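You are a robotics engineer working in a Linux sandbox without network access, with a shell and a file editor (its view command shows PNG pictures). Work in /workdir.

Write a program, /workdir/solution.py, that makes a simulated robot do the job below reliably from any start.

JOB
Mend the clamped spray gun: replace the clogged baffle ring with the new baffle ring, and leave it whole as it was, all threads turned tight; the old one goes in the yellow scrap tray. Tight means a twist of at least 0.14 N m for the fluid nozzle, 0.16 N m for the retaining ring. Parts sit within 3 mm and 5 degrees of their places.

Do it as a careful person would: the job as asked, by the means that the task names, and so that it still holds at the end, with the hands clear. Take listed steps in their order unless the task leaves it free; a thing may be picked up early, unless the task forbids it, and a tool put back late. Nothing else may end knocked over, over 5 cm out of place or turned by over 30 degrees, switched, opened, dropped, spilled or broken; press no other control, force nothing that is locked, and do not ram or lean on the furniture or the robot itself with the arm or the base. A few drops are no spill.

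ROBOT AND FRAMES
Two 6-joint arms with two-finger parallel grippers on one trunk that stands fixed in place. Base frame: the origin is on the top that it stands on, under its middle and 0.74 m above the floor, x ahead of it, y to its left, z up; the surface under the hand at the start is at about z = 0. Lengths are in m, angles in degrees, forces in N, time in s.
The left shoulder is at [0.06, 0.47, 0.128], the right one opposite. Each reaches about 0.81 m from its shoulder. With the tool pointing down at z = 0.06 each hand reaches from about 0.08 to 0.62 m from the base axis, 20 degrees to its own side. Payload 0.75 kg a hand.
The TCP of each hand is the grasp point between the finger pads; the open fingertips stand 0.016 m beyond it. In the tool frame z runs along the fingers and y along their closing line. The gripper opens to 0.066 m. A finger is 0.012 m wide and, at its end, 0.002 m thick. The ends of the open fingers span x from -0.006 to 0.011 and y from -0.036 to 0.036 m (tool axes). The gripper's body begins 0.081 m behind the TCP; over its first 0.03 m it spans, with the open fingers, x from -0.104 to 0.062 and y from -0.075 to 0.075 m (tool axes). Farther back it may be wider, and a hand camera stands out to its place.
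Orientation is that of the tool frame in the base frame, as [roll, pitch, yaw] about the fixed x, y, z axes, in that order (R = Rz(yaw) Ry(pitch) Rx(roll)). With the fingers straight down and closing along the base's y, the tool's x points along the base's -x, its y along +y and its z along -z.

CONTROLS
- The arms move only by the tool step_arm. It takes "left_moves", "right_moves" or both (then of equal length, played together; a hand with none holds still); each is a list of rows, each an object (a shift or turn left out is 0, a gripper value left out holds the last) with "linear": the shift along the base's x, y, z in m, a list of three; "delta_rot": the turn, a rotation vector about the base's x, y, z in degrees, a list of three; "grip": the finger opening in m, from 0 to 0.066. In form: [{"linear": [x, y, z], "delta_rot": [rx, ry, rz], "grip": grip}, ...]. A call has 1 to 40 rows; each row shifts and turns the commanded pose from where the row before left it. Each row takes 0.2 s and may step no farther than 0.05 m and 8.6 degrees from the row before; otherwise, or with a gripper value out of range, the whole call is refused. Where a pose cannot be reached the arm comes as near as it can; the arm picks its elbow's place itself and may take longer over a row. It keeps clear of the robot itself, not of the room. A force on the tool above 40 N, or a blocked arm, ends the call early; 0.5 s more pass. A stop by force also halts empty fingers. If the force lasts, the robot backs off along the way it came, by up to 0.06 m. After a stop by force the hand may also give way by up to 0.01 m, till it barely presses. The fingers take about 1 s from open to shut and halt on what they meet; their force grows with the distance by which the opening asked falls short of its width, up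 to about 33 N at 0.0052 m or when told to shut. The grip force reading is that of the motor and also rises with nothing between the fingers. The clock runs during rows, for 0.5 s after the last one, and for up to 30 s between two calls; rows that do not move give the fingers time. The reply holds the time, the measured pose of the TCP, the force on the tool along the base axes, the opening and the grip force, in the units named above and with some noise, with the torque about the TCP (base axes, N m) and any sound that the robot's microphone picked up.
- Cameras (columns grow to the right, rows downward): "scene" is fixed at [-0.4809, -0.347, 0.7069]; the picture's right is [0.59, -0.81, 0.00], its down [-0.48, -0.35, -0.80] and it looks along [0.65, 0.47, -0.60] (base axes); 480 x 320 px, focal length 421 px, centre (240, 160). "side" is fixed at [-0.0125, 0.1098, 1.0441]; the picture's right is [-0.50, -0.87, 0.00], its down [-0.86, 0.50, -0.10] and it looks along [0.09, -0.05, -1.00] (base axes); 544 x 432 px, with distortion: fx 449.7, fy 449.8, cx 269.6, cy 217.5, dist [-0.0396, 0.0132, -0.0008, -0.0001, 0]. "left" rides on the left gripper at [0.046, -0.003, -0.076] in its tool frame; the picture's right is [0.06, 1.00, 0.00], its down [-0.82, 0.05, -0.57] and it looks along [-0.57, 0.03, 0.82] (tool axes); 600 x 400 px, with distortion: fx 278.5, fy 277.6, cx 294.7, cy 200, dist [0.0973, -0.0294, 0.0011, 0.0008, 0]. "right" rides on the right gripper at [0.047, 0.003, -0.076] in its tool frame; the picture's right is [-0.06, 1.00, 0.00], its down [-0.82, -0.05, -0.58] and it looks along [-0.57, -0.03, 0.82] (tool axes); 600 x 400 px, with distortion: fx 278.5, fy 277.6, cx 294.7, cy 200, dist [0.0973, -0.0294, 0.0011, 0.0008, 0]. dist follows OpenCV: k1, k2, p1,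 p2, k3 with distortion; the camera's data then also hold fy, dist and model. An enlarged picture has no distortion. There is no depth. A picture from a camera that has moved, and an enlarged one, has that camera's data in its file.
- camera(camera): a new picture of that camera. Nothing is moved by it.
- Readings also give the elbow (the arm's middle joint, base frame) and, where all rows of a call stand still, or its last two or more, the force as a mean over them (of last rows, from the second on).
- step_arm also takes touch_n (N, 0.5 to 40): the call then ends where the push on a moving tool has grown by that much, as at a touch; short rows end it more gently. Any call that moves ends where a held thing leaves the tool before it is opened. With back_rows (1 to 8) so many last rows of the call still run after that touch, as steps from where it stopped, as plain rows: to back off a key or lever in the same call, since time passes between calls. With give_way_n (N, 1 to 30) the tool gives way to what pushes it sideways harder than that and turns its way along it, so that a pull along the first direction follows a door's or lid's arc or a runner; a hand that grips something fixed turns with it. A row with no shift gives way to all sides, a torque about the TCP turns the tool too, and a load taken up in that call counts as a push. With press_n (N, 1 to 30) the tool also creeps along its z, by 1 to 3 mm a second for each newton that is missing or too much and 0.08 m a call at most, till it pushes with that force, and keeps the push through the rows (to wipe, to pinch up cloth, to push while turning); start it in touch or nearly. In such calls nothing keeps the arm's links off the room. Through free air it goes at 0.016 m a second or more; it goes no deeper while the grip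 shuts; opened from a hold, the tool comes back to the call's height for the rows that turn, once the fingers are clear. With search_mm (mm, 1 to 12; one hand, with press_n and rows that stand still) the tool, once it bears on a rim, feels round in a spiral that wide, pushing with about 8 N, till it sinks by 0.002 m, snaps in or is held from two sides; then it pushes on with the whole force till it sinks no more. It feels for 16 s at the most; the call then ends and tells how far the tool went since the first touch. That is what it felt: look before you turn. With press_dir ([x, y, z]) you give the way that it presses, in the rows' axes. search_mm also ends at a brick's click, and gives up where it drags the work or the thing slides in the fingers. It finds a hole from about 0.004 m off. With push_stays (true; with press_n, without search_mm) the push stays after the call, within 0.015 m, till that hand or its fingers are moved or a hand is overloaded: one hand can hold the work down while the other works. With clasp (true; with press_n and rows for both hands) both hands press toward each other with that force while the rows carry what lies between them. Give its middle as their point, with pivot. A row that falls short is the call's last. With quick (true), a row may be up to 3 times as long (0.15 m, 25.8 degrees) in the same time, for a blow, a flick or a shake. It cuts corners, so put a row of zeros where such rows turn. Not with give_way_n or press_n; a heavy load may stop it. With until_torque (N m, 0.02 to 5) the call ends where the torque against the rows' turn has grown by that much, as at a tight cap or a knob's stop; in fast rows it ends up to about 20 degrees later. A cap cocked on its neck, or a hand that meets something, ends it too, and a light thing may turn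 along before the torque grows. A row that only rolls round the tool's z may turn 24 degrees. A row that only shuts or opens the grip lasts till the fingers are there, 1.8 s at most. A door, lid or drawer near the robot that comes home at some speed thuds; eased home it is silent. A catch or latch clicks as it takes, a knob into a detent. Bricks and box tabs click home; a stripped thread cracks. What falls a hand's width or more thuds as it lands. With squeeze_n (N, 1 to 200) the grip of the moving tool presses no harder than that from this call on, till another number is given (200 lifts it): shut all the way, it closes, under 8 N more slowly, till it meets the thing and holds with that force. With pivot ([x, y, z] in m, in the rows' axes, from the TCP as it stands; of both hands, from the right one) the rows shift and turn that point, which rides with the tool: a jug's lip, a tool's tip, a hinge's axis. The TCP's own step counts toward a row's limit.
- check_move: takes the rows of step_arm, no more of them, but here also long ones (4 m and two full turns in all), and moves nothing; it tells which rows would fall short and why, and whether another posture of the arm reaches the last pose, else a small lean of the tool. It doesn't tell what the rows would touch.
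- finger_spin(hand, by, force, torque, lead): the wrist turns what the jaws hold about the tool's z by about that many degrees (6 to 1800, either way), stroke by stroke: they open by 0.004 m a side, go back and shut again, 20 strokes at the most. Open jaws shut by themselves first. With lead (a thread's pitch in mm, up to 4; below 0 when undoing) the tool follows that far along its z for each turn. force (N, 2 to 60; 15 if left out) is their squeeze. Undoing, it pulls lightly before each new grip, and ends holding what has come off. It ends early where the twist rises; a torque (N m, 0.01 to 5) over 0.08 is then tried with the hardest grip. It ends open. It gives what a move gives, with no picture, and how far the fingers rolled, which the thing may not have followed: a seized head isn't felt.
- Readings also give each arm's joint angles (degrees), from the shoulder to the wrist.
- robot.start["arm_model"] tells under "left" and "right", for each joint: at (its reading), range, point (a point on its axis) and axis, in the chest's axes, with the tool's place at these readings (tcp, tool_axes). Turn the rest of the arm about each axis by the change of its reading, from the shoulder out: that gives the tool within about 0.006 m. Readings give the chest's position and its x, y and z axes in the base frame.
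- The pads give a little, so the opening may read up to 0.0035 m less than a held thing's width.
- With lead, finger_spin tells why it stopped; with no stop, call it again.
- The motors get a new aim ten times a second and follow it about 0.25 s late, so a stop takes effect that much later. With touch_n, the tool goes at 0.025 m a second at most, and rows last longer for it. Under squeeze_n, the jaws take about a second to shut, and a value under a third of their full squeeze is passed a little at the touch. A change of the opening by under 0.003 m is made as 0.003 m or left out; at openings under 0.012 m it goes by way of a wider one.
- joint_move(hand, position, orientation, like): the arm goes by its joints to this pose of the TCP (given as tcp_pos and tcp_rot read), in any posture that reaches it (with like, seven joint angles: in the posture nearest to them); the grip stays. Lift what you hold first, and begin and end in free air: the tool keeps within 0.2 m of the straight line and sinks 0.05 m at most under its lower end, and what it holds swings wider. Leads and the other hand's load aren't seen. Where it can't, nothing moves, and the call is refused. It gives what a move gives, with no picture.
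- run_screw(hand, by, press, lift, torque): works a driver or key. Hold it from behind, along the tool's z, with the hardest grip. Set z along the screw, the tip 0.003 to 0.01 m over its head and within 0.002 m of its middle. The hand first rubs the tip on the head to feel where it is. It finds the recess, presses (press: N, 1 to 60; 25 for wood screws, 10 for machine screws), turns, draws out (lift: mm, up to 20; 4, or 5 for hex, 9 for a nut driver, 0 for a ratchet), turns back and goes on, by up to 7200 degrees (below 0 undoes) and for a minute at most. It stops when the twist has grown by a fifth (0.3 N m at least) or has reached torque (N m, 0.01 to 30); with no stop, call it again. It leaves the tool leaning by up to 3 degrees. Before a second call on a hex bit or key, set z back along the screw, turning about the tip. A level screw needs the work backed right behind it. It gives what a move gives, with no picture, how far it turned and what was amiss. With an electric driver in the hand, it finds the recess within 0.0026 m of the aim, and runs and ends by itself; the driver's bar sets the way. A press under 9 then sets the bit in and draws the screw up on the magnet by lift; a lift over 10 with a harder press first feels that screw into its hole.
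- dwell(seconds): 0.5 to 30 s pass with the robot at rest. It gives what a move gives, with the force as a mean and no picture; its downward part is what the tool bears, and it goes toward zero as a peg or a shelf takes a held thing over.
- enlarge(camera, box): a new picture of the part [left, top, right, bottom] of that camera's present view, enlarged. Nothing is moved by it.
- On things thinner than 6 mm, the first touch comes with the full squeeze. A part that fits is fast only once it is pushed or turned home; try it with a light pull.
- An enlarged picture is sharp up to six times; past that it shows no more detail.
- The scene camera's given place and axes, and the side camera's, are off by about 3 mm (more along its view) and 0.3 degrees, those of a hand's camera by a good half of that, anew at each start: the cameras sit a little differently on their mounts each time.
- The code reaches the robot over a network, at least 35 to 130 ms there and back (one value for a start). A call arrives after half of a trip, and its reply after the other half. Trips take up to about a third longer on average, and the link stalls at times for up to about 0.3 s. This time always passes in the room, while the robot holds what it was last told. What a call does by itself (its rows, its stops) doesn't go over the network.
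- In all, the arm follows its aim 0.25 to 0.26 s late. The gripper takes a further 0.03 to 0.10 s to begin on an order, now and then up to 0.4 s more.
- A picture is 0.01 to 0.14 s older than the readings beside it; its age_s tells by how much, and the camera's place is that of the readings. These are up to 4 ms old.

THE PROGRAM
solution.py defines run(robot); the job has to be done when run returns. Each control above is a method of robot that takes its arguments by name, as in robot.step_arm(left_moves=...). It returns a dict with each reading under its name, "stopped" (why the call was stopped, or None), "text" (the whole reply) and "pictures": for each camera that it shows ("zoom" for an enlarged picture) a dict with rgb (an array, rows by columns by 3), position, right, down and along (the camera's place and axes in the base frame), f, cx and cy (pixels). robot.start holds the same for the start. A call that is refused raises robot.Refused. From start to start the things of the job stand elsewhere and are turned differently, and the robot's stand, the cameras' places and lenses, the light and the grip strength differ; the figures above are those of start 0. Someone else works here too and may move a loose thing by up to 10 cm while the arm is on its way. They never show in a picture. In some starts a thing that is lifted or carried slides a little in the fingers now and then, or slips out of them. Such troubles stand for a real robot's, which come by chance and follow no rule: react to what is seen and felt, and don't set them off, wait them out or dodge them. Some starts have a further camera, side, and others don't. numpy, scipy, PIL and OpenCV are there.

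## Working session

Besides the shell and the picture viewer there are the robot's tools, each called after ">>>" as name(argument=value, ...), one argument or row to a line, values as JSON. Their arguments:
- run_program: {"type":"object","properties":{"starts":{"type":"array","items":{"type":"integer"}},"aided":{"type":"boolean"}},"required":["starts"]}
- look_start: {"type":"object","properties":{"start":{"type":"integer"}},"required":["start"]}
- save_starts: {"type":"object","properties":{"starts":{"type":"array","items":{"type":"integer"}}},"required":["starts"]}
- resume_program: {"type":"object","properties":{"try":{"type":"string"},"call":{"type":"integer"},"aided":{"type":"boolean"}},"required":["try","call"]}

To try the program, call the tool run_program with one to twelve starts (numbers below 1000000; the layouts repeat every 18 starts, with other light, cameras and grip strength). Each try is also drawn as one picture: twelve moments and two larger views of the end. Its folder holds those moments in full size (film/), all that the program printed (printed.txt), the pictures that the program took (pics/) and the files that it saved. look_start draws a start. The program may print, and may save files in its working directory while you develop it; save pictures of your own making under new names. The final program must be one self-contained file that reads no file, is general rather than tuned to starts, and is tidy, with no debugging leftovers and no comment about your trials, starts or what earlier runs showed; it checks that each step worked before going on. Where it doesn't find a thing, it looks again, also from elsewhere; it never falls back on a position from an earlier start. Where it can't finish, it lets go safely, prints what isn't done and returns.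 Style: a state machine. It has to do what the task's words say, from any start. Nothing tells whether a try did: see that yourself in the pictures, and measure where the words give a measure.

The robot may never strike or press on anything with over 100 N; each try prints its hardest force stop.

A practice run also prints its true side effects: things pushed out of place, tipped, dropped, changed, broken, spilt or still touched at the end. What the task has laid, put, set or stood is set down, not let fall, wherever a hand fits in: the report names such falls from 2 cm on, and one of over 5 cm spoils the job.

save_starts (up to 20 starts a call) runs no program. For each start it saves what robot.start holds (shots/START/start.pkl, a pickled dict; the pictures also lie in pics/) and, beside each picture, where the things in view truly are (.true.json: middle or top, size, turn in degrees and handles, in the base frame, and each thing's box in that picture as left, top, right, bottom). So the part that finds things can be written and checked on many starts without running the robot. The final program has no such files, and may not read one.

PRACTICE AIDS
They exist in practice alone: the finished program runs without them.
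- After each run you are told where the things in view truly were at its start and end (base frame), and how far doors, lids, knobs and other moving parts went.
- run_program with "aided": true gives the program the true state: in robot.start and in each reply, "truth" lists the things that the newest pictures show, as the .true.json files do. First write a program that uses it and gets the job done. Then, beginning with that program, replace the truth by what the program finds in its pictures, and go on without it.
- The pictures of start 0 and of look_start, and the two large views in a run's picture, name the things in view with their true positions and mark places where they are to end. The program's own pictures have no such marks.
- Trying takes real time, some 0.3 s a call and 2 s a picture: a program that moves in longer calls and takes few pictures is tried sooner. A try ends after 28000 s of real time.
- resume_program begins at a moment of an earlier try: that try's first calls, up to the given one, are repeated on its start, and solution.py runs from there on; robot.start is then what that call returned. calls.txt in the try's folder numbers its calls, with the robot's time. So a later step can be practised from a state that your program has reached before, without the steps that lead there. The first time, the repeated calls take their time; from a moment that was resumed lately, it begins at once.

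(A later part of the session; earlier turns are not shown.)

```bash
cd /workdir && cat src/a_head.py src/b_arm.py
```

```text
"""Mend the clamped spray gun: change its baffle ring and put the nose together again."""
from contextlib import suppress

import cv2
import numpy as np
import scipy.sparse as sparse
from scipy.spatial.transform import Rotation

UP = np.array([0.0, 0.0, 1.0])
MM = 0.001
FINGERTIP = 0.016       # how far the fingers' ends stand beyond the TCP


class Trouble(Exception):
    """The job cannot go on."""


class Setback(Exception):
    """A step did not work, but may after a fresh look."""


class OutOfReach(Setback):
    """An arm cannot make a move."""


# ---------------------------------------------------------------- geometry

def turn(vector):
    return Rotation.from_rotvec(vector).as_matrix()


def turn_of(matrix):
    return Rotation.from_matrix(matrix).as_rotvec()


def unit(v):
    return v / np.linalg.norm(v, axis=-1, keepdims=True)


def nearest_rotation(matrix):
    u, _, v = np.linalg.svd(matrix)
    return u @ v


def cross_matrix(v):
    return np.cross(np.eye(3), v[..., None, :])


def wrap(angle, period=360.0):
    return (angle + period / 2) % period - period / 2


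def heading(degrees):
    return np.array([np.cos(np.radians(degrees)), np.sin(np.radians(degrees)), 0.0])


def angle_between(a, b):
    return float(np.degrees(np.arctan2(np.linalg.norm(np.cross(a, b)), np.dot(a, b))))


def swing(a, b):
    """The shortest rotation that takes direction a to direction b."""
    axis = np.cross(a, b)
    size = np.linalg.norm(axis)
    return np.eye(3) if size < 1e-9 else turn(axis / size * np.radians(angle_between(a, b)))


def pointing_down(yaw):
    """Tool axes with the fingers straight down and the hand camera looking toward that heading."""
    return turn(UP * np.radians(yaw)) @ np.diag([-1.0, 1.0, -1.0])


def yaw_of(axes):
    """The heading of the hand camera once the tool is set upright."""
    across = swing(axes[:, 2], -UP) @ axes[:, 1]
    return float(np.degrees(np.arctan2(-across[0], across[1])))


def at(xy, z):
    return np.array([xy[0], xy[1], z], float)


# ---------------------------------------------------------------- the arms

class Arm:
    """One arm: its kinematics, what calibration adds to them, and motion that allows for joint friction.

    `q` are the joint readings, `pose()` is where the tool truly is and `aim` is what the motors were
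    last told. `slack` tells where each aim lies within the band in which friction holds its joint still.
    """

    JOINTS = [0, 1, 3, 4, 5, 6]
    ROW_SHIFT, ROW_TURN = 0.03, 7.0
    CRUISE = 0.22           # the height of the TCP from place to place
    ELBOW_ROOM = 0.03       # how far an elbow may stand out sideways beyond its shoulder

    def __init__(self, robot, name):
        self.robot, self.name = robot, name
        model = robot.start['arm_model'][name]
        chest = np.array(robot.start['chest position'])
        self.q_home = np.radians(model['at'])[self.JOINTS]
        self.limits = np.radians(model['range'])[self.JOINTS]
        self.points = np.array(model['point'])[self.JOINTS] + chest
        self.axes = unit(np.array(model['axis'])[self.JOINTS])
        self.home = np.array(model['tcp']) + chest, nearest_rotation(np.array(model['tool_axes']).T)
        picture = self.lens = robot.start['pictures'][name]
        self.mount = (self.home[1].T @ (picture['position'] - self.home[0]), self.home[1].T @ camera_axes(picture))
        self.errors = np.zeros(14)      # joint offsets, camera shift and turn, sag of shoulder and elbow
        self.bias = np.zeros(6)
        self.top_colour, self.fingers = np.ones(3), None
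        self.tall = np.zeros((0, 3))    # points on things that the hand may have to pass over
        self.q = self.q_home.copy()
        self.read(robot.start)
        self.lose_aim()

    # -- kinematics

    def chain(self, q):
        """Tool position and axes, and each joint's point and axis, at these angles."""
        rot, shift, points, axes = np.eye(3), np.zeros(3), [], []
        for point, axis, joint in zip(self.points, self.axes, turn(self.axes * (q - self.q_home)[:, None])):
            points.append(rot @ point + shift)
            axes.append(rot @ axis)
            shift = shift + rot @ (point - joint @ point)
            rot = rot @ joint
        return rot @ self.home[0] + shift, rot @ self.home[1], np.array(points), np.array(axes)

    def inverse(self, position, axes, q):
        q = q.copy()
        for _ in range(40):
            p, r, points, joint_axes = self.chain(q)
            miss = np.r_[position - p, turn_of(axes @ r.T)]
            if np.abs(miss).max() < 1e-6:
                return q
            jac = np.vstack([np.cross(joint_axes, p - points).T, joint_axes.T])
            step = np.linalg.solve(jac.T @ jac + 1e-7 * np.eye(6), jac.T @ miss)
            q += step * min(1.0, 0.4 / np.abs(step).max())
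        return None

    def load(self, q):
        """Rough gravity torques on the shoulder and the elbow."""
        p, r, points, axes = self.chain(q)
        masses = np.array([1.0, 0.3, 0.8, 0.4, 0.8])
        places = np.array([(points[1] + points[2]) / 2, points[2], points[3], points[4], p - 0.12 * r[:, 2]])
        return np.array([-9.81 * masses[k:] @ np.cross(places[k:] - points[j], UP) @ axes[j] for j, k in ((1, 0), (2, 2))])

    def true_angles(self, q):
        return q + self.errors[:6] + np.r_[0, self.errors[12:] * self.load(q), 0, 0, 0]

    def pose(self, q=None):
        return self.chain(self.true_angles(self.q if q is None else q))[:2]

    def camera_pose(self, q):
        p, r = self.pose(q)
        return p + r @ (self.mount[0] + self.errors[6:9]), r @ turn(self.errors[9:12]) @ self.mount[1]

    def angles_for(self, position, axes, near):
        """The readings at which the tool truly has this pose, or None where it is out of reach."""
        true = self.inverse(position, axes, self.true_angles(near))
        if true is None:
            return None
        q = true - (self.true_angles(true) - true)
        margin = np.radians([3, 3, 3, 3, 1.5, 3])
        return q if np.all((q > self.limits[:, 0] + margin) & (q < self.limits[:, 1] - margin)) else None

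    def rough_angles(self, position, axes):
        """Angles from which to seek those of a pose in which the fingers point more or less downward."""
        ahead = self.bearing(position)
        return self.q_home + np.radians([wrap(ahead - self.bearing(self.home[0])), 0, 0, 0, 0, 0]) * np.sign(self.axes[0, 2]) + np.radians(
            [0, 0, 0, 0, 0, self.roll_of(position, axes) - self.roll_of(*self.home)]) * np.sign(self.axes[5, 2])

    def friction(self, q):
        """How far each joint hangs beyond its aim, and half the width of the band in which it sticks."""
        shoulder, elbow = self.load(q)
        return (np.radians([0, 0.14 * shoulder, 0.06 * elbow, 0, 0, 0]) + self.bias,
                np.radians([0.12, 0.5 + 0.05 * abs(shoulder), 0.5, 0.15, 0.3, 0.15]))

    # -- talking to the robot

    def read(self, reply):
        self.reply = reply
        guess = np.radians(reply[self.name + '_joint angles'])[self.JOINTS]
        axes = Rotation.from_euler('xyz', reply[self.name + '_tcp_rot'], degrees=True).as_matrix()
        exact = self.inverse(np.array(reply[self.name + '_tcp_pos']), axes, guess)
        self.q = guess if exact is None or np.abs(exact - guess).max() > 0.01 else (exact + guess) / 2
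        self.opening = reply[self.name + '_opening']

    def lose_aim(self):
        """After a stop the motors' aim is only known to be near the arm."""
        self.aim, self.slack, self.aim_known = self.q - self.friction(self.q)[0], np.zeros(6), False

    def fix_aim(self):
        """In free air: give the motors an aim that is known exactly."""
        if not self.aim_known:
            p, r = self.chain(self.aim)[:2]
            self.read(self.robot.joint_move(hand=self.name, position=p.tolist(), like=self.reply[self.name + '_joint angles'],
                                            orientation=Rotation.from_matrix(r).as_euler('xyz', degrees=True).tolist()))
            self.aim_known = not self.reply['stopped']
            self.track(True)

    def renew_aim(self):
        """In free air: start afresh, in case the motors have not taken their aim just as it was sent."""
        self.lose_aim()
        self.fix_aim()

    def track(self, free):
        hang, band = self.friction(self.q)
        lead = self.aim + hang - self.q
        self.slack = np.clip(lead, -1.4 * band, 1.4 * band)
        if free:
            self.bias = np.clip(self.bias - (lead - self.slack), -0.02, 0.02)

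    def send(self, aims, grip=None, free=True, row_turn=8.0):
        """Take the motors' aim through these joint angles. `free`: nothing touches the hand."""
        before, (p0, r0), rows = self.aim, self.chain(self.aim)[:2], []
        for aim in aims:
            p, r = self.chain(aim)[:2]
            angle = max(np.linalg.norm(turn_of(r @ r0.T)), abs(aim[5] - before[5]))
            count = 1 + int(max(np.linalg.norm(p - p0) / 0.045, np.degrees(angle) / row_turn))
            for q in np.linspace(before, aim, count + 1)[1:]:
                p, r = self.chain(q)[:2]
                rows.append({'linear': (p - p0).tolist(), 'delta_rot': np.degrees(turn_of(r @ r0.T)).tolist()})
                p0, r0 = p, r
            before = aim
        if grip is not None:
            rows[0]['grip'] = float(grip)
        for first in range(0, len(rows), 40):
            self.step(rows[first:first + 40])
        self.aim = np.array(aims[-1])
        self.track(free)

    def step(self, rows):
        self.read(self.robot.step_arm(**{self.name + '_moves': rows}))
        if self.reply['stopped']:
            self.lose_aim()
            raise Setback('the %s arm was stopped: %s' % (self.name, self.reply['stopped']))
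        if 'out of reach' in self.reply['text']:
            self.lose_aim()
            raise OutOfReach('the %s arm fell short' % self.name)

    # -- motion

    def bearing(self, position):
        """The heading from the shoulder to a place."""
        return float(np.degrees(np.arctan2(*(position - self.points[0])[1::-1])))

    def roll_of(self, position, axes):
        """How far the last joint is from the middle of its range in a pose."""
        return wrap(yaw_of(axes) - self.bearing(position))

    def play(self, q):
        """How many degrees the joints are from their limits, and the wrist from being stretched straight."""
        return np.degrees(min(np.abs(self.limits - q[:, None]).min(), q[4]))

    def elbow_out(self, q):
        """How far the elbow stands out sideways beyond the room that it is given."""
        shoulder = self.points[0, 1]
        return np.sign(shoulder) * (self.chain(q)[2][2, 1] - shoulder) - self.ELBOW_ROOM

    def leaning(self, position, axes, near):
        """Angles for this pose, with the hand leaning as little as the elbow's room and the wrist's range allow."""
        hinge, best = unit(np.cross(UP, position - self.points[0])), None
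        for degrees in np.r_[np.arange(0, 40, 1.5), np.arange(-2, -46, -2)]:
            q = self.angles_for(position, turn(hinge * np.radians(degrees)) @ axes, near)
            if q is not None and (best is None or self.elbow_out(q) < self.elbow_out(best)):
                best = q
            if best is not None and self.elbow_out(best) <= 0:
                break
        return best

    def line(self, poses, step, may_lean):
        """Joint angles along straight lines through these true poses, or None if one is out of reach."""
        (p0, r0), q, path = self.pose(), self.q, []
        for p1, r1 in poses:
            spin = self.roll_of(p1, r1) - self.roll_of(p0, r0) + wrap(self.bearing(p1) - self.bearing(p0))
            lean = turn_of(r1 @ (turn(UP * np.radians(spin)) @ r0).T)
            count = np.ceil(max(np.linalg.norm(p1 - p0) / step, 1,
                                np.hypot(spin, np.degrees(np.linalg.norm(lean))) / self.ROW_TURN))
            for t in np.arange(1, count + 1) / count:
                axes = turn(t * lean) @ turn(UP * np.radians(t * spin)) @ r0
                q = (self.leaning if may_lean else self.angles_for)(p0 + t * (p1 - p0), axes, q)
                if q is None:
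                    return None
                path.append(q)
            p0, r0 = p1, r1
        return path

    def follow(self, path, grip=None, free=True):
        """Lead each joint along the path by its friction, so that the tool itself keeps to the path."""
        aims, before, slack = [], self.q, self.slack
        for q in path:
            hang, band = self.friction(q)
            slack = np.clip(slack + 6 * (q - before), -band, band)
            if not aims:
                aims.append(before - self.friction(before)[0] + slack)
            aims.append(q - hang + slack)
            before = q
        self.send(aims, grip, free)

    def move(self, *poses, step=ROW_SHIFT, grip=None, free=True, may_lean=False):
        path = self.line(poses, step, may_lean)
        if path is None:
            raise OutOfReach('the %s arm cannot reach %s' % (self.name, np.round(poses[-1][0], 3)))
        self.follow(path, grip, free)

    def travel(self, position, axes, grip=None):
        """Go up, across with the fingers down on a way that bends round the mast and clears tall things, and down to the pose."""
        self.fix_aim()
        self.unwind()
        p, r = self.pose()
        bend = unit(unit(p[:2]) + unit(position[:2])) * max((np.hypot(*p[:2]) + np.hypot(*position[:2])) / 2, 0.17)
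        if np.linalg.norm((position - p)[:2]) < 0.08:
            bend = (p + position)[:2] / 2
        way = np.vstack([np.linspace(p[:2], bend, 12), np.linspace(bend, position[:2], 12)])
        passed = self.tall[np.linalg.norm(self.tall[:, None, :2] - way, axis=-1).min(1) < 0.075]
        height = np.clip(passed[:, 2].max(initial=0.0) + 0.07, self.CRUISE, 0.33)
        start, end = at(p, max(p[2], height)), at(position, max(position[2], height))
        bend = at(bend, (start[2] + end[2]) / 2)
        half_way = pointing_down(self.bearing(bend) + (self.roll_of(p, r) + self.roll_of(position, axes)) / 2)
        poses = [(start, r), (start, pointing_down(yaw_of(r))), (bend, half_way), (end, pointing_down(yaw_of(axes))), (end, axes)]
        self.move(*poses, (position, axes), grip=grip, may_lean=True)

    def shift(self, by, step, free=False, may_lean=False):
        position, axes = self.pose()
        self.move((position + by, axes), step=step, free=free, may_lean=may_lean)

    def miss(self, position, axes):
        p, r = self.pose()
        return position - p, np.degrees(turn_of(axes @ r.T))

    def settle(self, position, axes, across=0.5 * MM, along=1.0 * MM, degrees=0.7, tries=14):
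        """Nudge the joints till the tool is that near to the pose. The allowance widens with each nudge."""
        for attempt in range(tries + 1):
            shift, twist = self.miss(position, axes)
            depth = shift @ axes[:, 2]
            excess = max(np.linalg.norm(shift - depth * axes[:, 2]) / across, abs(depth) / along,
                         np.linalg.norm(twist) / degrees)
            if excess < 1 + max(0, attempt - 5) / 8 or attempt == tries:
                return excess < 2.5
            p, r, points, joint_axes = self.chain(self.true_angles(self.q))
            weights = np.r_[[1 / across] * 2, 1 / along, [1 / np.radians(degrees)] * 3]
            jac = np.vstack([r.T @ np.cross(joint_axes, p - points).T, joint_axes.T]) * weights[:, None]
            wanted = np.r_[r.T @ shift, np.radians(twist)] * weights
            step = self.fewest_joints(jac, wanted)
            hang, band = self.friction(self.q + step)
            aim = self.q + step - hang + np.where(step == 0, 0.5 * self.slack, np.sign(step) * band)
            aim += np.where(step * self.slack > 0, np.sign(step) * np.maximum(np.abs(self.slack) - band, 0), 0)
            count = int(np.abs(aim - self.aim).max() / np.radians(1.0)) + 1
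            self.send(np.linspace(self.aim, aim, count + 1)[1:])

    @staticmethod
    def fewest_joints(jac, wanted):
        """A correction that leaves alone the joints it can do without, since a joint that slips, jumps."""
        used = list(range(6))
        while len(used) > 1:
            trials = [[j for j in used if j != out] for out in used]
            rests = [np.linalg.norm(wanted - jac[:, t] @ np.linalg.lstsq(jac[:, t], wanted, rcond=None)[0]) for t in trials]
            if min(rests) > 0.55:
                break
            used = trials[int(np.argmin(rests))]
        step = np.zeros(6)
        step[used] = np.linalg.lstsq(jac[:, used], wanted, rcond=None)[0]
        return step

    def unwind(self):
        """Come back from the very end of any joint's range."""
        inside = np.clip(self.q, *(self.limits + np.radians([4, -4])).T)
        if np.abs(inside - self.q).max() > np.radians(1):
            self.send([inside - self.friction(inside)[0]], free=False)

    def relax(self, free=True):
        """Set the aim so that no joint pulls either way."""
        self.send([self.q - self.friction(self.q)[0]], free=free)

    def grip(self, opening):
        self.step([{'grip': float(opening)}])
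        self.track(False)

    def roll(self, degrees, row_turn=20.0):
        """Turn the last joint alone, counter-clockwise as seen from above."""
        change = np.eye(6)[5] * np.radians(degrees) * np.sign(self.chain(self.q)[3][5] @ UP)
        self.send([self.aim + change], free=False, row_turn=row_turn + 0.1)

    def push(self):
        """The force on the tool."""
        return np.array(self.reply[self.name + '_contact_force'])

    def twist(self):
        """The torque with which something resists a clockwise turn of the hand."""
        return float(np.array(self.reply[self.name + '_wrist_torque']) @ -self.chain(self.q)[1][:, 2])

    # -- the hand camera

    def look(self, box=None):
        """A picture from the hand camera, or an enlarged part of it, placed where the camera truly is."""
        if box is None:
            picture = self.robot.camera(camera=self.name)['pictures'][self.name]
        else:
            picture = self.robot.enlarge(camera=self.name, box=box)['pictures']['zoom']
        axes = camera_axes(picture) @ self.mount[1].T
        q = self.inverse(picture['position'] - axes @ self.mount[0], axes, self.q)
        view = View(picture, self, self.q if q is None else q)
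        if box is None and self.fingers is not None:
            view.hidden = self.fingers
        return view

    def look_closely(self, point, radius):
        """An enlarged picture of all that is within that radius of a point, or None if it is out of view."""
        view = View(self.lens, self, self.q)
        middle = view.pixels(point)
        half = np.array([1.5, 1.0]) * radius * view.focal[0] / np.linalg.norm(point - view.position)
        if not view.inside(middle, 10):
            return None
        return self.look([int(v) for v in (*np.maximum(middle - half, 0), *np.minimum(middle + half, view.size))])
```

```bash
cd /workdir && cat src/c_view.py src/d_calib.py
```

```text
# ---------------------------------------------------------------- pictures

def camera_axes(picture):
    return nearest_rotation(np.array([picture['right'], picture['down'], picture['along']]).T)


def sample(image, pixels):
    if pixels.size == 0:
        return np.zeros(pixels.shape[:-1] + image.shape[2:])
    maps = pixels.reshape(-1, pixels.shape[-2], 2).astype(np.float32)
    return cv2.remap(image, maps, None, cv2.INTER_LINEAR).reshape(pixels.shape[:-1] + image.shape[2:])


def seen_colours(views, points):
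    """The colour of each point as most of the views show it; NaN where none does."""
    layers = np.sort([view.colours(points) for view in views], axis=0)
    middle = np.maximum(np.sum(~np.isnan(layers), axis=0) - 1, 0) / 2
    return sum(np.take_along_axis(layers, k.astype(int)[None], 0)[0] for k in (np.floor(middle), np.ceil(middle))) / 2


class View:
    """A hand camera's picture, taken at the joint readings `q`. Pixel (0, 0) is the middle of the first pixel."""

    def __init__(self, picture, arm, q):
        self.rgb, self.arm, self.q = np.asarray(picture['rgb']), arm, q
        self.focal = np.array([picture['f'], picture.get('fy', picture['f'])], float)
        self.centre = np.array([picture['cx'], picture['cy']], float) - 0.5
        self.dist = np.array(picture.get('dist', np.zeros(5)), float)
        self.size = np.array(self.rgb.shape[1::-1])
        self.hidden = np.zeros(self.rgb.shape[:2], np.uint8)
        self.slope_images = None
        self.place()

    def place(self):
        self.position, self.axes = self.arm.camera_pose(self.q)

    def pixels(self, points):
        local = (points - self.position) @ self.axes
        depth = np.maximum(local[..., 2], 1e-4)
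        x, y = np.clip(local[..., 0] / depth, -2, 2), np.clip(local[..., 1] / depth, -1.2, 1.2)
        k1, k2, p1, p2, k3 = self.dist
        r2 = x * x + y * y
        gain = 1 + np.minimum(r2, 2) * (k1 + np.minimum(r2, 2) * k2) + k3 * r2 ** 3
        bent = np.stack([x * gain + 2 * p1 * x * y + p2 * (r2 + 2 * x * x),
                         y * gain + p1 * (r2 + 2 * y * y) + 2 * p2 * x * y], -1)
        return np.where(local[..., 2:] > 1e-4, self.centre + self.focal * bent, -1e4)

    def slopes(self, pixels):
        """Directions in the camera's own axes, as x / z and y / z."""
        bent = ((np.asarray(pixels, float) - self.centre) / self.focal).reshape(-1, 1, 2)
        return cv2.undistortPointsIter(bent, np.eye(3), self.dist, None, None, (3, 30, 1e-9)).reshape(-1, 2)

    def inside(self, pixels, margin=0):
        return np.all((pixels >= margin) & (pixels <= self.size - 1 - margin), axis=-1)

    def shows(self, pixels):
        return self.inside(pixels, 3) & (sample(self.hidden, pixels) == 0)

    def hide(self, pixels):
        """Leave out all that lies between these pixels."""
        hull = cv2.convexHull(pixels[pixels[:, 0] > -1e4].astype(np.int32).reshape(-1, 1, 2))
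        if hull is not None:
            self.hidden = self.hidden | cv2.dilate(cv2.fillConvexPoly(0 * self.hidden, hull, 1), np.ones((9, 9)))

    def colours(self, points):
        """The colours at these points as multiples of the top's colour; NaN where they are not shown."""
        pixels = self.pixels(points)
        return np.where(self.shows(pixels)[..., None], (sample(self.rgb, pixels) + 2.0) / self.arm.top_colour, np.nan).astype(np.float32)

    def tones(self, blur):
        """The colours on a scale on which grain is about as strong in the dark as in the light."""
        return cv2.GaussianBlur(cv2.LUT(self.rgb, np.sqrt(np.arange(256, dtype=np.float32) + 5)), (0, 0), blur)

    def gradients(self):
        """The slopes of the tones to the right and downward, as multiples of what grain gives."""
        if self.slope_images is None:
            gx, gy = (cv2.Sobel(self.tones(1.0), -1, *order) for order in ((1, 0), (0, 1)))
            grain = max(np.percentile(np.sqrt(np.sum(gx ** 2 + gy ** 2, axis=-1)), 30), 0.15)
            self.slope_images = gx / np.float32(grain), gy / np.float32(grain)
        return self.slope_images


# ---------------------------------------------------------------- calibration

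def fixed_pixels(views):
    """The pixels that show the fingers: dark in all of one hand camera's pictures."""
    grey = np.array([cv2.GaussianBlur(cv2.cvtColor(v.rgb, cv2.COLOR_RGB2GRAY), (0, 0), 1.5) for v in views], float)
    dark = np.percentile(grey / np.percentile(grey, 80, axis=(1, 2))[:, None, None], 70, axis=0) < 0.5
    return cv2.dilate(dark.astype(np.uint8), np.ones((15, 15), np.uint8))


def finger_edges():
    """Points on the outline of the open fingers' ends (tool axes), each followed by its tangent."""
    corners = np.array([[14.9, 39.4, -8], [9.0, 33, 16], [-2.0, 33, 16], [-5.0, 33, -9]])
    edges = np.vstack([segment(a, b, 16)[1:-1] for a, b in zip(corners, corners[1:])]) * np.r_[[MM] * 3, [1] * 3]
    return np.vstack([edges, edges * [1, -1, 1, -1, 1, -1]])


def finger_shift(arm, views):
    """How far the fingers are from where the camera's given place on the hand would have them."""
    view, edges = views[0], finger_edges()
    position, axes = arm.pose(view.q)
    grey = cv2.GaussianBlur(np.percentile([v.rgb.mean(2) for v in views], 75, axis=0).astype(np.float32), (0, 0), 1.0)
    along = np.diff([view.pixels(position + (edges[:, :3] + k * MM * edges[:, 3:]) @ axes.T) for k in (0, 1)], axis=0)[0]
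    outward = unit(along)[:, ::-1] * [-1, 1]
    shift = np.zeros(3)
    for step in (0.6 * MM, 0.1 * MM):
        shifts = shift + step * np.mgrid[-9:10, -9:10, -14:15].reshape(3, -1).T
        pixels = view.pixels(position + (edges[:, :3] + shifts[:, None]) @ axes.T)
        contrast = np.clip(sample(grey, pixels + outward) - sample(grey, pixels - outward), 0, None)
        shift = shifts[np.argmax(np.sum(contrast / (contrast + 60), axis=1))]
    return shift


def features(view):
    grey = cv2.cvtColor(view.rgb, cv2.COLOR_RGB2GRAY)
    sift = cv2.SIFT_create(2000, contrastThreshold=0.008, enable_precise_upscale=True)
    points, marks = sift.detectAndCompute(grey, 1 - view.hidden)
    if marks is None:
        return np.zeros((0, 2)), np.zeros((0, 128), np.float32)
    return view.slopes([p.pt for p in points]), np.sqrt(marks / np.maximum(marks.sum(1, keepdims=True), 1))


def matched_tracks(views, found):
    """Points seen in several pictures, as arrays of picture number, point number and direction."""
    first = np.cumsum([0] + [len(slopes) for slopes, _ in found])
    links = []
    for i, (slopes_i, marks_i) in enumerate(found):
        for j, (slopes_j, marks_j) in enumerate(found[:i]):
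            if min(len(slopes_i), len(slopes_j)) < 20 or views[i].axes[:, 2] @ views[j].axes[:, 2] < 0.45:
                continue
            likeness = marks_i @ marks_j.T
            best = likeness.argmax(1)
            gaps = np.sqrt(np.maximum(2 - 2 * np.partition(likeness, -2, axis=1)[:, -2:], 0))
            a = np.flatnonzero((likeness.argmax(0)[best] == np.arange(len(best))) & (gaps[:, 1] < 0.8 * gaps[:, 0]))
            ray_a = unit(np.c_[slopes_i[a], np.ones(len(a))] @ views[i].axes.T)
            ray_b = unit(np.c_[slopes_j[best[a]], np.ones(len(a))] @ views[j].axes.T)
            normal = unit(np.cross(views[i].position - views[j].position, ray_a))
            a = a[np.abs(np.sum(normal * ray_b, 1)) < 0.25]
            if len(a) < 14:
                continue
            _, good = cv2.findEssentialMat(slopes_i[a], slopes_j[best[a]], np.eye(3), cv2.USAC_MAGSAC, 0.999,
                                           0.9 / views[i].focal[0])
            if good is not None and good.sum() >= 12:
                a = a[good.ravel() > 0]
                links.append(np.c_[first[i] + a, first[j] + best[a]])
    if not links:
        raise Setback('the hand cameras see too little to calibrate the arms')
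    links = np.vstack(links)
    graph = sparse.coo_matrix((np.ones(len(links)), links.T), (first[-1], first[-1]))
    point = sparse.csgraph.connected_components(graph, directed=False)[1]
    picture = np.repeat(np.arange(len(found)), np.diff(first))
    sightings = np.bincount(point)
    pictures = np.bincount(np.unique(point * len(found) + picture) // len(found))
    keep = ((sightings >= 2) & (sightings == pictures))[point]
    return picture[keep], np.unique(point[keep], return_inverse=True)[1], np.vstack([s for s, _ in found])[keep]


def triangulate(origins, rays, point):
    """For each point number the place nearest to its rays, and how well the rays fix it."""
    across = np.eye(3) - rays[:, :, None] * rays[:, None, :]
    normal, target = np.zeros((point.max() + 1, 3, 3)), np.zeros((point.max() + 1, 3, 1))
    np.add.at(normal, point, across)
    np.add.at(target, point, across @ origins[:, :, None])
    spread = np.linalg.eigvalsh(normal)
    return np.linalg.solve(normal + 1e-9 * np.eye(3), target)[..., 0], spread[:, 0] / spread[:, 2]


def block_matrix(blocks, columns, count):
    """A sparse matrix whose k-th pair of rows holds blocks[k] at block column columns[k]."""
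    return sparse.bsr_matrix((blocks, columns, np.arange(len(blocks) + 1)),
                             (2 * len(blocks), count * blocks.shape[2])).tocsr()


def error_jacobian(arm, q):
    """How the camera's place and turn change with each of the arm's errors."""
    _, r, points, axes = arm.chain(arm.true_angles(q))
    joints = np.vstack([np.cross(axes, arm.camera_pose(q)[0] - points).T, axes.T])
    return np.hstack([joints, np.kron(np.eye(2), r), joints[:, 1:3] * arm.load(q)])


def foreknowledge(arm, views):
    """What is known of an arm's errors beforehand and from the look of its fingers, as weighted linear equations."""
    spreads = np.r_[np.radians([1.5, 1.5, 1.5, 3, 3, 1.5]), [2 * MM] * 3, np.radians([0.2] * 3), np.radians([0.04] * 2)]
    fingers = np.zeros((3, 14))
    fingers[:, 6:12] = np.hstack([-np.eye(3), cross_matrix(FINGERTIP * UP - arm.mount[0])])
    weights = 1 / np.r_[spreads, [0.25 * MM] * 3]
    return np.vstack([np.eye(14), fingers]) * weights[:, None], np.r_[np.zeros(14), finger_shift(arm, views)] * weights


def calibrate(arms, views):
    """Find both arms' errors by bundle adjustment over their hand cameras' pictures, with the top at z = 0.

    Gives the points that were reconstructed.
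    """
    for arm in arms:
        arm.errors = np.zeros(14)
    for view in views:
        view.place()
    all_pictures, all_points, all_slopes = matched_tracks(views, [features(view) for view in views])
    count, focal = len(views), views[0].focal[0]
    places, axes = np.array([v.position for v in views]), np.array([v.axes for v in views])
    trust = np.r_[[1 / (0.2 * MM)] * 3, [1 / np.radians(0.05)] * 3]
    known = [foreknowledge(arm, [view for view in views if view.arm is arm]) for arm in arms]
    prior, expected = sparse.block_diag([rows for rows, _ in known]).toarray(), np.concatenate([values for _, values in known])
    for gate, soft, flat in ((40, 8, 0), (15, 3, 0), (5, 1.2, 0), (3, 0.7, 6 * MM), (2, 0.5, 3 * MM), (1.5, 0.4, 1.5 * MM)):
        rays = unit(np.einsum('nij,nj->ni', axes[all_pictures], np.c_[all_slopes, np.ones(len(all_slopes))]))
        cloud, spread = triangulate(places[all_pictures], rays, all_points)
        local = np.einsum('nji,nj->ni', axes[all_pictures], cloud[all_points] - places[all_pictures])
        wrong = np.linalg.norm(local[:, :2] / local[:, 2:] - all_slopes, axis=1) * focal > gate
        dropped = spread < 2e-3
        dropped[all_points[wrong | (local[:, 2] < 0.04) | (local[:, 2] > 1.5)]] = True
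        keep = ~dropped[all_points]
        if keep.sum() < 100:
            raise Setback('the hand cameras see too little to calibrate the arms')
        picture, slopes = all_pictures[keep], all_slopes[keep]
        kept, point = np.unique(all_points[keep], return_inverse=True)
        cloud = cloud[kept]
        for _ in range(4):
            offset = cloud[point] - places[picture]
            local = np.einsum('nji,nj->ni', axes[picture], offset)
            miss = (local[:, :2] / local[:, 2:] - slopes) * focal
            weight = 2.5 / np.sqrt(1 + np.sum(miss ** 2, 1) / soft ** 2) * min(1, 1 / soft)
            lens = np.concatenate([np.eye(2) * np.ones((len(miss), 1, 1)), -(local[:, :2] / local[:, 2:])[..., None]], 2)
            by_point = (focal * weight / local[:, 2])[:, None, None] * lens @ axes[picture].transpose(0, 2, 1)
            cameras = block_matrix(np.concatenate([-by_point, by_point @ cross_matrix(offset)], 2), picture, count)
            points = block_matrix(by_point, point, len(cloud))
            miss = (miss * weight[:, None]).ravel()
            stiffness = np.tile(np.eye(3), (len(cloud), 1, 1))
            np.add.at(stiffness, point, by_point.transpose(0, 2, 1) @ by_point)
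            pull = (points.T @ miss).reshape(-1, 3)
            if flat:
                level = np.exp(-(cloud[:, 2] / flat) ** 2) / flat ** 2
                stiffness[:, 2, 2] += level
                pull[:, 2] += level * cloud[:, 2]
            give = sparse.bsr_matrix((np.linalg.inv(stiffness), np.arange(len(cloud)), np.arange(len(cloud) + 1)))
            coupling = cameras.T @ points
            tie = np.zeros((6 * count, 6 * count + 14 * len(arms)))
            strain = np.zeros(6 * count)
            for k, view in enumerate(views):
                rows, column = slice(6 * k, 6 * k + 6), 6 * count + 14 * arms.index(view.arm)
                view.place()
                strain[rows] = trust * np.r_[places[k] - view.position, turn_of(axes[k] @ view.axes.T)]
                tie[rows, rows] = np.diag(trust)
                tie[rows, column:column + 14] = -trust[:, None] * error_jacobian(view.arm, view.q)
            normal, gradient = tie.T @ tie, tie.T @ strain
            normal[6 * count:, 6 * count:] += prior.T @ prior
            normal[:6 * count, :6 * count] += (cameras.T @ cameras - coupling @ give @ coupling.T).toarray()
            gradient += np.r_[cameras.T @ miss - coupling @ (give @ pull.ravel()),
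                              prior.T @ (prior @ np.concatenate([arm.errors for arm in arms]) - expected)]
            step = -np.linalg.solve(normal, gradient)
            moves = step[:6 * count].reshape(-1, 6)
            places, axes = places + moves[:, :3], turn(moves[:, 3:]) @ axes
            cloud = cloud - (give @ (pull.ravel() + coupling.T @ step[:6 * count])).reshape(-1, 3)
            for arm, change in zip(arms, step[6 * count:].reshape(-1, 14)):
                arm.errors = arm.errors + change
    for view in views:
        view.place()
    return cloud
```

```bash
cd /workdir && sed -n 1,330p src/h_job.py
```

```text
# ---------------------------------------------------------------- the job

ASIDE, SOCKETED, SCRAPPED, FITTED = 'laid aside', 'stood in the socket', 'put in the scrap tray', 'fitted'
STEPS = [(RETAINER, ASIDE), (CAP, ASIDE), (NOZZLE, SOCKETED), (OLD_BAFFLE, SCRAPPED),
         (NEW_BAFFLE, FITTED), (NOZZLE, FITTED), (CAP, FITTED), (RETAINER, FITTED)]
LIES_OVER = {OLD_BAFFLE: (HEAD, 0.0), NEW_BAFFLE: (HEAD, 0.0), NOZZLE: (NEW_BAFFLE, NEW_BAFFLE.seat),
             CAP: (NOZZLE, NOZZLE.seat), RETAINER: (CAP, CAP.seat)}

# Places of the hands for looking round and for waiting: x, y, z and the heading of the camera.
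SURVEY = {'left': [(0.22, 0.22, 0.32, 0), (0.16, 0.12, 0.30, -25), (0.16, 0.04, 0.24, 0), (0.16, 0.04, 0.24, -45),
                   (0.18, 0.12, 0.26, -85), (0.25, 0.16, 0.30, -130), (0.26, 0.22, 0.30, -175), (0.13, 0.21, 0.25, -175),
                   (0.20, 0.20, 0.24, -120), (0.14, 0.21, 0.22, -50), (0.06, 0.20, 0.22, 0), (0.11, 0.20, 0.24, 80),
                   (0.12, 0.12, 0.23, 45), (0.17, 0.06, 0.25, 80), (0.17, 0.02, 0.24, 40), (0.19, 0.25, 0.28, 20)],
          'right': [(0.22, -0.22, 0.32, 0), (0.06, -0.20, 0.24, 0), (0.12, -0.20, 0.22, 45), (0.18, -0.12, 0.26, 85),
                    (0.16, -0.03, 0.24, 45), (0.16, -0.02, 0.24, 0), (0.16, -0.05, 0.25, -45), (0.15, -0.10, 0.27, -70),
                    (0.10, -0.19, 0.26, -70)]}
LOOKOUTS = {'left': [(0.06, 0.20, 0.24, 0), (0.16, 0.14, 0.25, -60), (0.20, 0.21, 0.25, -150), (0.13, 0.16, 0.24, 45)],
            'right': [(0.06, -0.20, 0.24, 0), (0.16, -0.14, 0.25, 60), (0.20, -0.21, 0.25, 150), (0.13, -0.16, 0.24, -45)]}
WAITING = {'left': (0.20, 0.27, 0.27, 0), 'right': (0.24, -0.31, 0.32, 0)}

WIDE_OPEN = 0.066
HOVER = 0.035           # how far the hand stands back from a grasp for a look
EASY_REACH = 0.53       # from the shoulder, with the fingers down
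STROKE = 316            # degrees that the wrist turns between two grips
MOST_SETBACKS = 8       # in one step of the job
MOST_DETOURS = 10       # steps that are put in or done again


def resting_place(part):
    """Where a part waits while it is off the gun."""
    return SOCKETED if part is NOZZLE else ASIDE


def station(x, y, z, yaw):
    return np.array([x, y, z]), pointing_down(yaw)


class Mender:
    """The state machine. Each state is a method that returns the next one, or None at the end."""

    def __init__(self, robot):
        self.robot = robot
        self.left, self.right = Arm(robot, 'left'), Arm(robot, 'right')
        self.steps = list(STEPS)
        self.arm, self.bench = self.left, None
        self.horns = None       # the turn of the air cap on the gun
        self.drag = 0.0         # how far it is dragged round while the retaining ring is put on
        self.seen = None        # the last sighting of the part of this step
        self.hold = None        # how it sits in the fingers, while it is free in the hand
        self.target = None      # where it is to be set down
        self.gate = 0.0         # from what height over that place on it has to be let down with care
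        self.leads = []         # where a part that is sought may be
        self.setbacks = self.detours = 0

    @property
    def part(self):
        return self.steps[0][0]

    @property
    def goal(self):
        return self.steps[0][1]

    def run(self):
        state = self.survey
        while state:
            try:
                state = state()
            except (Setback, self.robot.Refused) as setback:
                print('Setback:', setback)
                self.setbacks += 1
                state = self.recover if self.setbacks <= MOST_SETBACKS else self.give_up
            except Trouble as trouble:
                print('Trouble:', trouble)
                state = self.give_up

    # -- looking

    def sight(self, guess, reach=8 * MM, least=0.38):
        """A close look for a thing that is about where a guess has it."""
        view = self.arm.look_closely(guess.middle, guess.shape.radius + reach + 6 * MM)
        seen = view and best_fit([guess], [self.without_load(view)], reach, 0.005, 6, least)
        return seen if seen and (guess.shape is not self.part or self.bench.possible(seen)) else None

    def sight_part(self, guess):
        self.seen = self.sight(guess)
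        if self.seen is None:
            self.seen = guess
            raise Setback('the %s is not where it was expected' % self.part.name)
        self.bench.follow_gun(self.seen)

    def check_hold(self):
        """See that the part is still in the hand, and whether it can be made out how it sits there."""
        if not self.grips():
            raise Setback('the %s has left the fingers' % self.part.name)
        pose, pads = self.arm.pose(), self.hold.world(self.part.tip * UP)
        view = self.arm.look_closely(self.hold.carried(*pose).middle, self.part.radius + 0.016)
        for slides, swings in ((range(0, 7, 3), range(-12, 13, 12)), (range(-6, 22, 3), range(-45, 46, 15))):
            guesses = [Sighting(self.part, pads + tipped @ (self.hold.foot - pads) + slide * MM * UP, tipped @ self.hold.axes).carried(*pose)
                       for slide in slides for tipped in turn(np.outer(np.radians(swings), [0, 1, 0]))]
            seen = best_fit(sorted(guesses, key=lambda guess: guess.tilt), [view], 0.009, 0.005, 10, 0.45)
            if seen is not None:
                self.hold = seen.in_tool(*pose)
                return True
        return False

    def without_load(self, view):
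        if self.hold is not None:
            rings = [circle(outer, z, 16)[:, :3] for _, outer, *heights in self.part.body for z in heights]
            load = view.pixels(self.hold.carried(*self.arm.pose()).world(np.vstack(rings)))
            view.hide(np.vstack([load, np.argwhere(view.hidden)[:, ::-1]]))
        return view

    def peek(self, place, distance):
        """Bring the hand to where its camera sees a place past the part in the fingers."""
        axes = self.target.tool_pose(self.hold)[1]
        self.go(place - axes @ [PAST_LOAD, 0, distance], axes)
        leaning = self.arm.pose()[1]
        if angle_between(leaning[:, 2], axes[:, 2]) > 4:
            self.arm.move((place - leaning @ [PAST_LOAD, 0, distance], leaning), may_lean=True)

    def look_from(self, stations, *detail):
        """Pictures from those of these stations that the hand has room in and reaches; enlarged ones of a point and radius."""
        views = []
        for position, axes in stations:
            if self.bench.clearance(self.bench.obstacles(None, position * [1, 1, 0]), position, axes, WIDE_OPEN) > 0.005:
                with suppress(OutOfReach):
                    self.arm.travel(position, axes, grip=None if self.hold else WIDE_OPEN)
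                    views.append(self.arm.look_closely(*detail) if detail else self.without_load(self.arm.look()))
        return list(filter(None, views))

    def look_at(self, place, *radius):
        """Pictures of a place from three sides, which differ with each setback; enlarged ones if a radius is given."""
        stations = []
        for roll in np.array([-100, 0, 100]) + wrap(25 * self.setbacks, 75):
            yaw = self.arm.bearing(place) + roll
            spot = place[:2] - 0.04 * heading(yaw)[:2] * (place[2] < 0.1)
            out = spot - self.arm.points[0, :2]
            spot -= unit(out) * max(np.linalg.norm(out) - EASY_REACH, 0)
            spot[0] = max(spot[0], 0.02)
            stations.append(station(*spot * max(1, 0.15 / np.linalg.norm(spot)), Arm.CRUISE, yaw))
        return self.look_from(stations, *((place, *radius) if radius else ()))

    def look_round(self):
        """Pictures of this arm's whole side of the top."""
        return self.look_from([station(x, y, z, yaw + wrap(20 * self.setbacks, 60)) for x, y, z, yaw in LOOKOUTS[self.arm.name]])

    def shows_all_round(self, paint, place, radius):
        """Whether a fresh picture has that paint, or glare, all round a place."""
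        disc = place + np.array([circle(share * radius, 0.0, 24)[:, :3] for share in (0.2, 0.4, 0.6, 0.8, 1.0)])
        colours = self.without_load(self.arm.look()).colours(disc).reshape(-1, 3)
        colours = colours[~np.isnan(colours[:, 0])]
        return len(colours) > 20 and np.mean(paint(colours) | (colours[:, 1] * self.arm.top_colour[1] > 250)) > 0.9

    def measure_nose(self):
        """The foot of the gun head and the turn of the air cap, from three sides of the whole nose."""
        rings, caps = [], []
        guesses = [Sighting(part, self.bench.nose + part.seat * UP) for part in (RETAINER, CAP)]
        for roll in (100, -20, -140):
            position = self.bench.nose + 0.075 * UP
            self.go(position, pointing_down(self.arm.bearing(position) + roll), grip=WIDE_OPEN)
            view = self.arm.look_closely(guesses[1].middle, 0.036)
            for guess, found in zip(guesses, (rings, caps)):
                found += filter(None, [view and best_fit([guess], [view], 0.012, 0.005, 3, 0.4)])
        if len(rings) < 2 or len(caps) < 2:
            raise Setback('the nose of the gun cannot be made out')
        yaws = np.array([caps[0].yaw + wrap(cap.yaw - caps[0].yaw, CAP.period) for cap in caps])
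        return (np.median([s.foot - s.shape.seat * UP for s in rings + caps], axis=0),
                np.clip(yaws, np.median(yaws) - 2, np.median(yaws) + 2).mean())

    def seat(self, part, rise=0.0):
        """A part as it sits on the gun."""
        return Sighting(part, self.bench.nose + (part.seat + rise) * UP, turn(UP * np.radians(self.horns - self.drag)))

    def sits_right(self, seen, askew):
        """Whether a part is down on its seat, or on its thread, and turned by no more than so much from how it belongs."""
        seat = self.seat(seen.shape, seen.shape.thread)
        return (self.bench.on_axis(seen) and seen.tilt < 3.5 and seen.foot[2] < seat.foot[2] + 3 * MM
                and (len(seen.shape.marks) == 0 or abs(wrap(seen.yaw - seat.yaw, seen.shape.period)) < askew))

    # -- handling

    def go(self, position, axes, grip=None):
        shift, twist = self.arm.miss(position, axes)
        if np.linalg.norm(shift) < 0.03 and np.linalg.norm(twist) < 30:
            self.arm.move((position, axes), grip=grip, may_lean=True)
        else:
            self.arm.travel(position, axes, grip)

    def grips(self):
        return abs(self.arm.opening - self.part.width) < 5 * MM

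    def grasp(self):
        rating, position, axes = self.bench.grasp(self.arm, self.seen)
        if rating < -1.2:
            raise OutOfReach('the hand has no room at the ' + self.part.name)
        return position, axes

    def take(self, position, axes):
        """Shut the fingers on the part from that pose."""
        self.arm.move((position, axes), step=0.005, free=False)
        if not self.arm.settle(position, axes):
            raise Setback('the fingers do not get round the ' + self.part.name)
        if self.arm is self.left and self.bench.on_axis(self.seen):
            self.arm.relax()
        self.arm.grip(0.0)
        if not self.grips():
            raise Setback('the fingers missed the ' + self.part.name)

    def comes_up(self):
        """Whether the part in the fingers follows a pull that is too light to lift the vice."""
        position, axes = self.arm.pose()
        for height in np.array([3, 5, 7.5, 10]) * MM:
            self.arm.move((position + height * UP, axes), step=0.002, free=False)
            rise = self.arm.pose()[0][2] - position[2]
            if rise > 4 * MM or (self.arm.push()[2] < -10 and rise < 1.5 * MM):
                break
        return rise > 4 * MM

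    def let_go(self):
        self.arm.relax(free=False)
        self.arm.grip(self.part.opening if self.steps else WIDE_OPEN)
        self.hold = None

    def draw_back(self, by=HOVER):
        self.arm.shift(-by * self.arm.pose()[1][:, 2], 0.006, free=True)

    def screwing_pose(self, roll, back=0.0):
        """The pose on the gun's axis in which to grip the part, with the wrist at that roll."""
        position = self.seen.foot + (self.part.tip + FINGERTIP + back) * UP
        return position, pointing_down(self.arm.bearing(position) + roll)

    def clear_of_gun(self):
        """The height at which the part's foot is clear of what is under it on the gun."""
        under, seat = LIES_OVER[self.part]
        return self.bench.nose[2] + seat + under.height + 3 * MM

    def rise(self):
        self.arm.shift(np.clip(Arm.CRUISE - self.arm.pose()[0][2], 0, 0.06) * UP, 0.005, may_lean=True)

    def sinks(self, height, allowance):
        """Let the part down to that height over its place, and tell whether it gets there."""
        self.arm.move(self.target.tool_pose(self.hold, height), step=0.002, free=False)
        return self.hold.carried(*self.arm.pose()).foot[2] - self.target.foot[2] < height + allowance

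    def leave(self):
        self.let_go()
        self.draw_back()
        self.seen = self.target.at_rest()

    def wait(self):
        self.arm.travel(*station(*WAITING[self.arm.name]), grip=WIDE_OPEN)

    def use(self, arm):
        """Let the other arm wait out of the way."""
        if arm is not self.arm:
            self.wait()
            self.arm = arm

    def step_done(self):
        self.steps.pop(0)
        self.setbacks, self.seen = 0, None
        return self.begin_step

    def put_in(self, *steps):
        self.detours += 1
        if self.detours > MOST_DETOURS:
            raise Trouble('too many steps had to be put in')
        self.steps[:0] = steps

    # -- states

    def survey(self):
        """Look round with both hands; calibrate the arms by those pictures and find the things in them."""
        arms, views = [self.left, self.right], {}
        self.right.travel(*station(*WAITING['right']))
        for arm in arms:
            self.use(arm)
            arm.fix_aim()
            views[arm] = []
            for x, y, z, yaw in SURVEY[arm.name]:
                with suppress(OutOfReach):
                    arm.move(station(x, y, z + 0.005 * self.setbacks, yaw + wrap(13 * self.setbacks, 40)), may_lean=True)
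                    views[arm].append(arm.look())
            arm.fingers = fixed_pixels(views[arm])
            for view in views[arm]:
                view.hidden = arm.fingers
        self.use(self.left)
        cloud = calibrate(arms, views[self.left] + views[self.right])
        for arm in arms:
            arm.top_colour = arm.top_colour * np.nanmedian(seen_colours(views[arm], TOP[::3, ::3]), axis=(0, 1))
        self.bench = Bench(views[self.left], views[self.right], cloud)
        self.left.tall = self.right.tall = self.bench.tall
        return self.study

    def study(self):
        """Measure the nose, so that it can be put together as it was."""
        self.bench.nose, self.horns = self.measure_nose()
        self.setbacks = 0
        return self.begin_step

    def begin_step(self):
        if not self.steps:
            return self.inspect
        self.use(self.right if self.part is OLD_BAFFLE else self.left)
        self.seen = self.bench.places.get(self.part, None if self.goal == FITTED else self.seat(self.part))
        return self.locate if self.seen else self.search

    def locate(self):
        """Bring the hand over the part and look at it from there."""
        for _ in range(3):
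            guess = self.seen
            screwed = self.part.pitch and self.bench.on_axis(guess) and self.goal != FITTED
            seen = None
            with suppress(OutOfReach):
                position, axes = self.screwing_pose(-STROKE / 2) if screwed else self.grasp()
                self.go(position - HOVER * axes[:, 2], axes, grip=self.part.opening)
                seen = self.sight(guess, reach=0.014, least=0.38 if guess.tilt < LYING else 0.48)
            if seen is None:
                return self.examine if self.leads else self.search
            self.seen = seen
            if np.linalg.norm(self.seen.foot - guess.foot) < 3 * MM and angle_between(self.seen.axes[:, 2], guess.axes[:, 2]) < 5:
                break
        self.leads = []
        self.bench.follow_gun(self.seen)
        self.bench.places.pop(self.part, None)
        if self.bench.on_gun(self.seen):
            return self.verify if self.goal == FITTED else self.unscrew if screwed and self.bench.on_axis(self.seen) else self.pick
        self.bench.places[self.part] = self.seen
```

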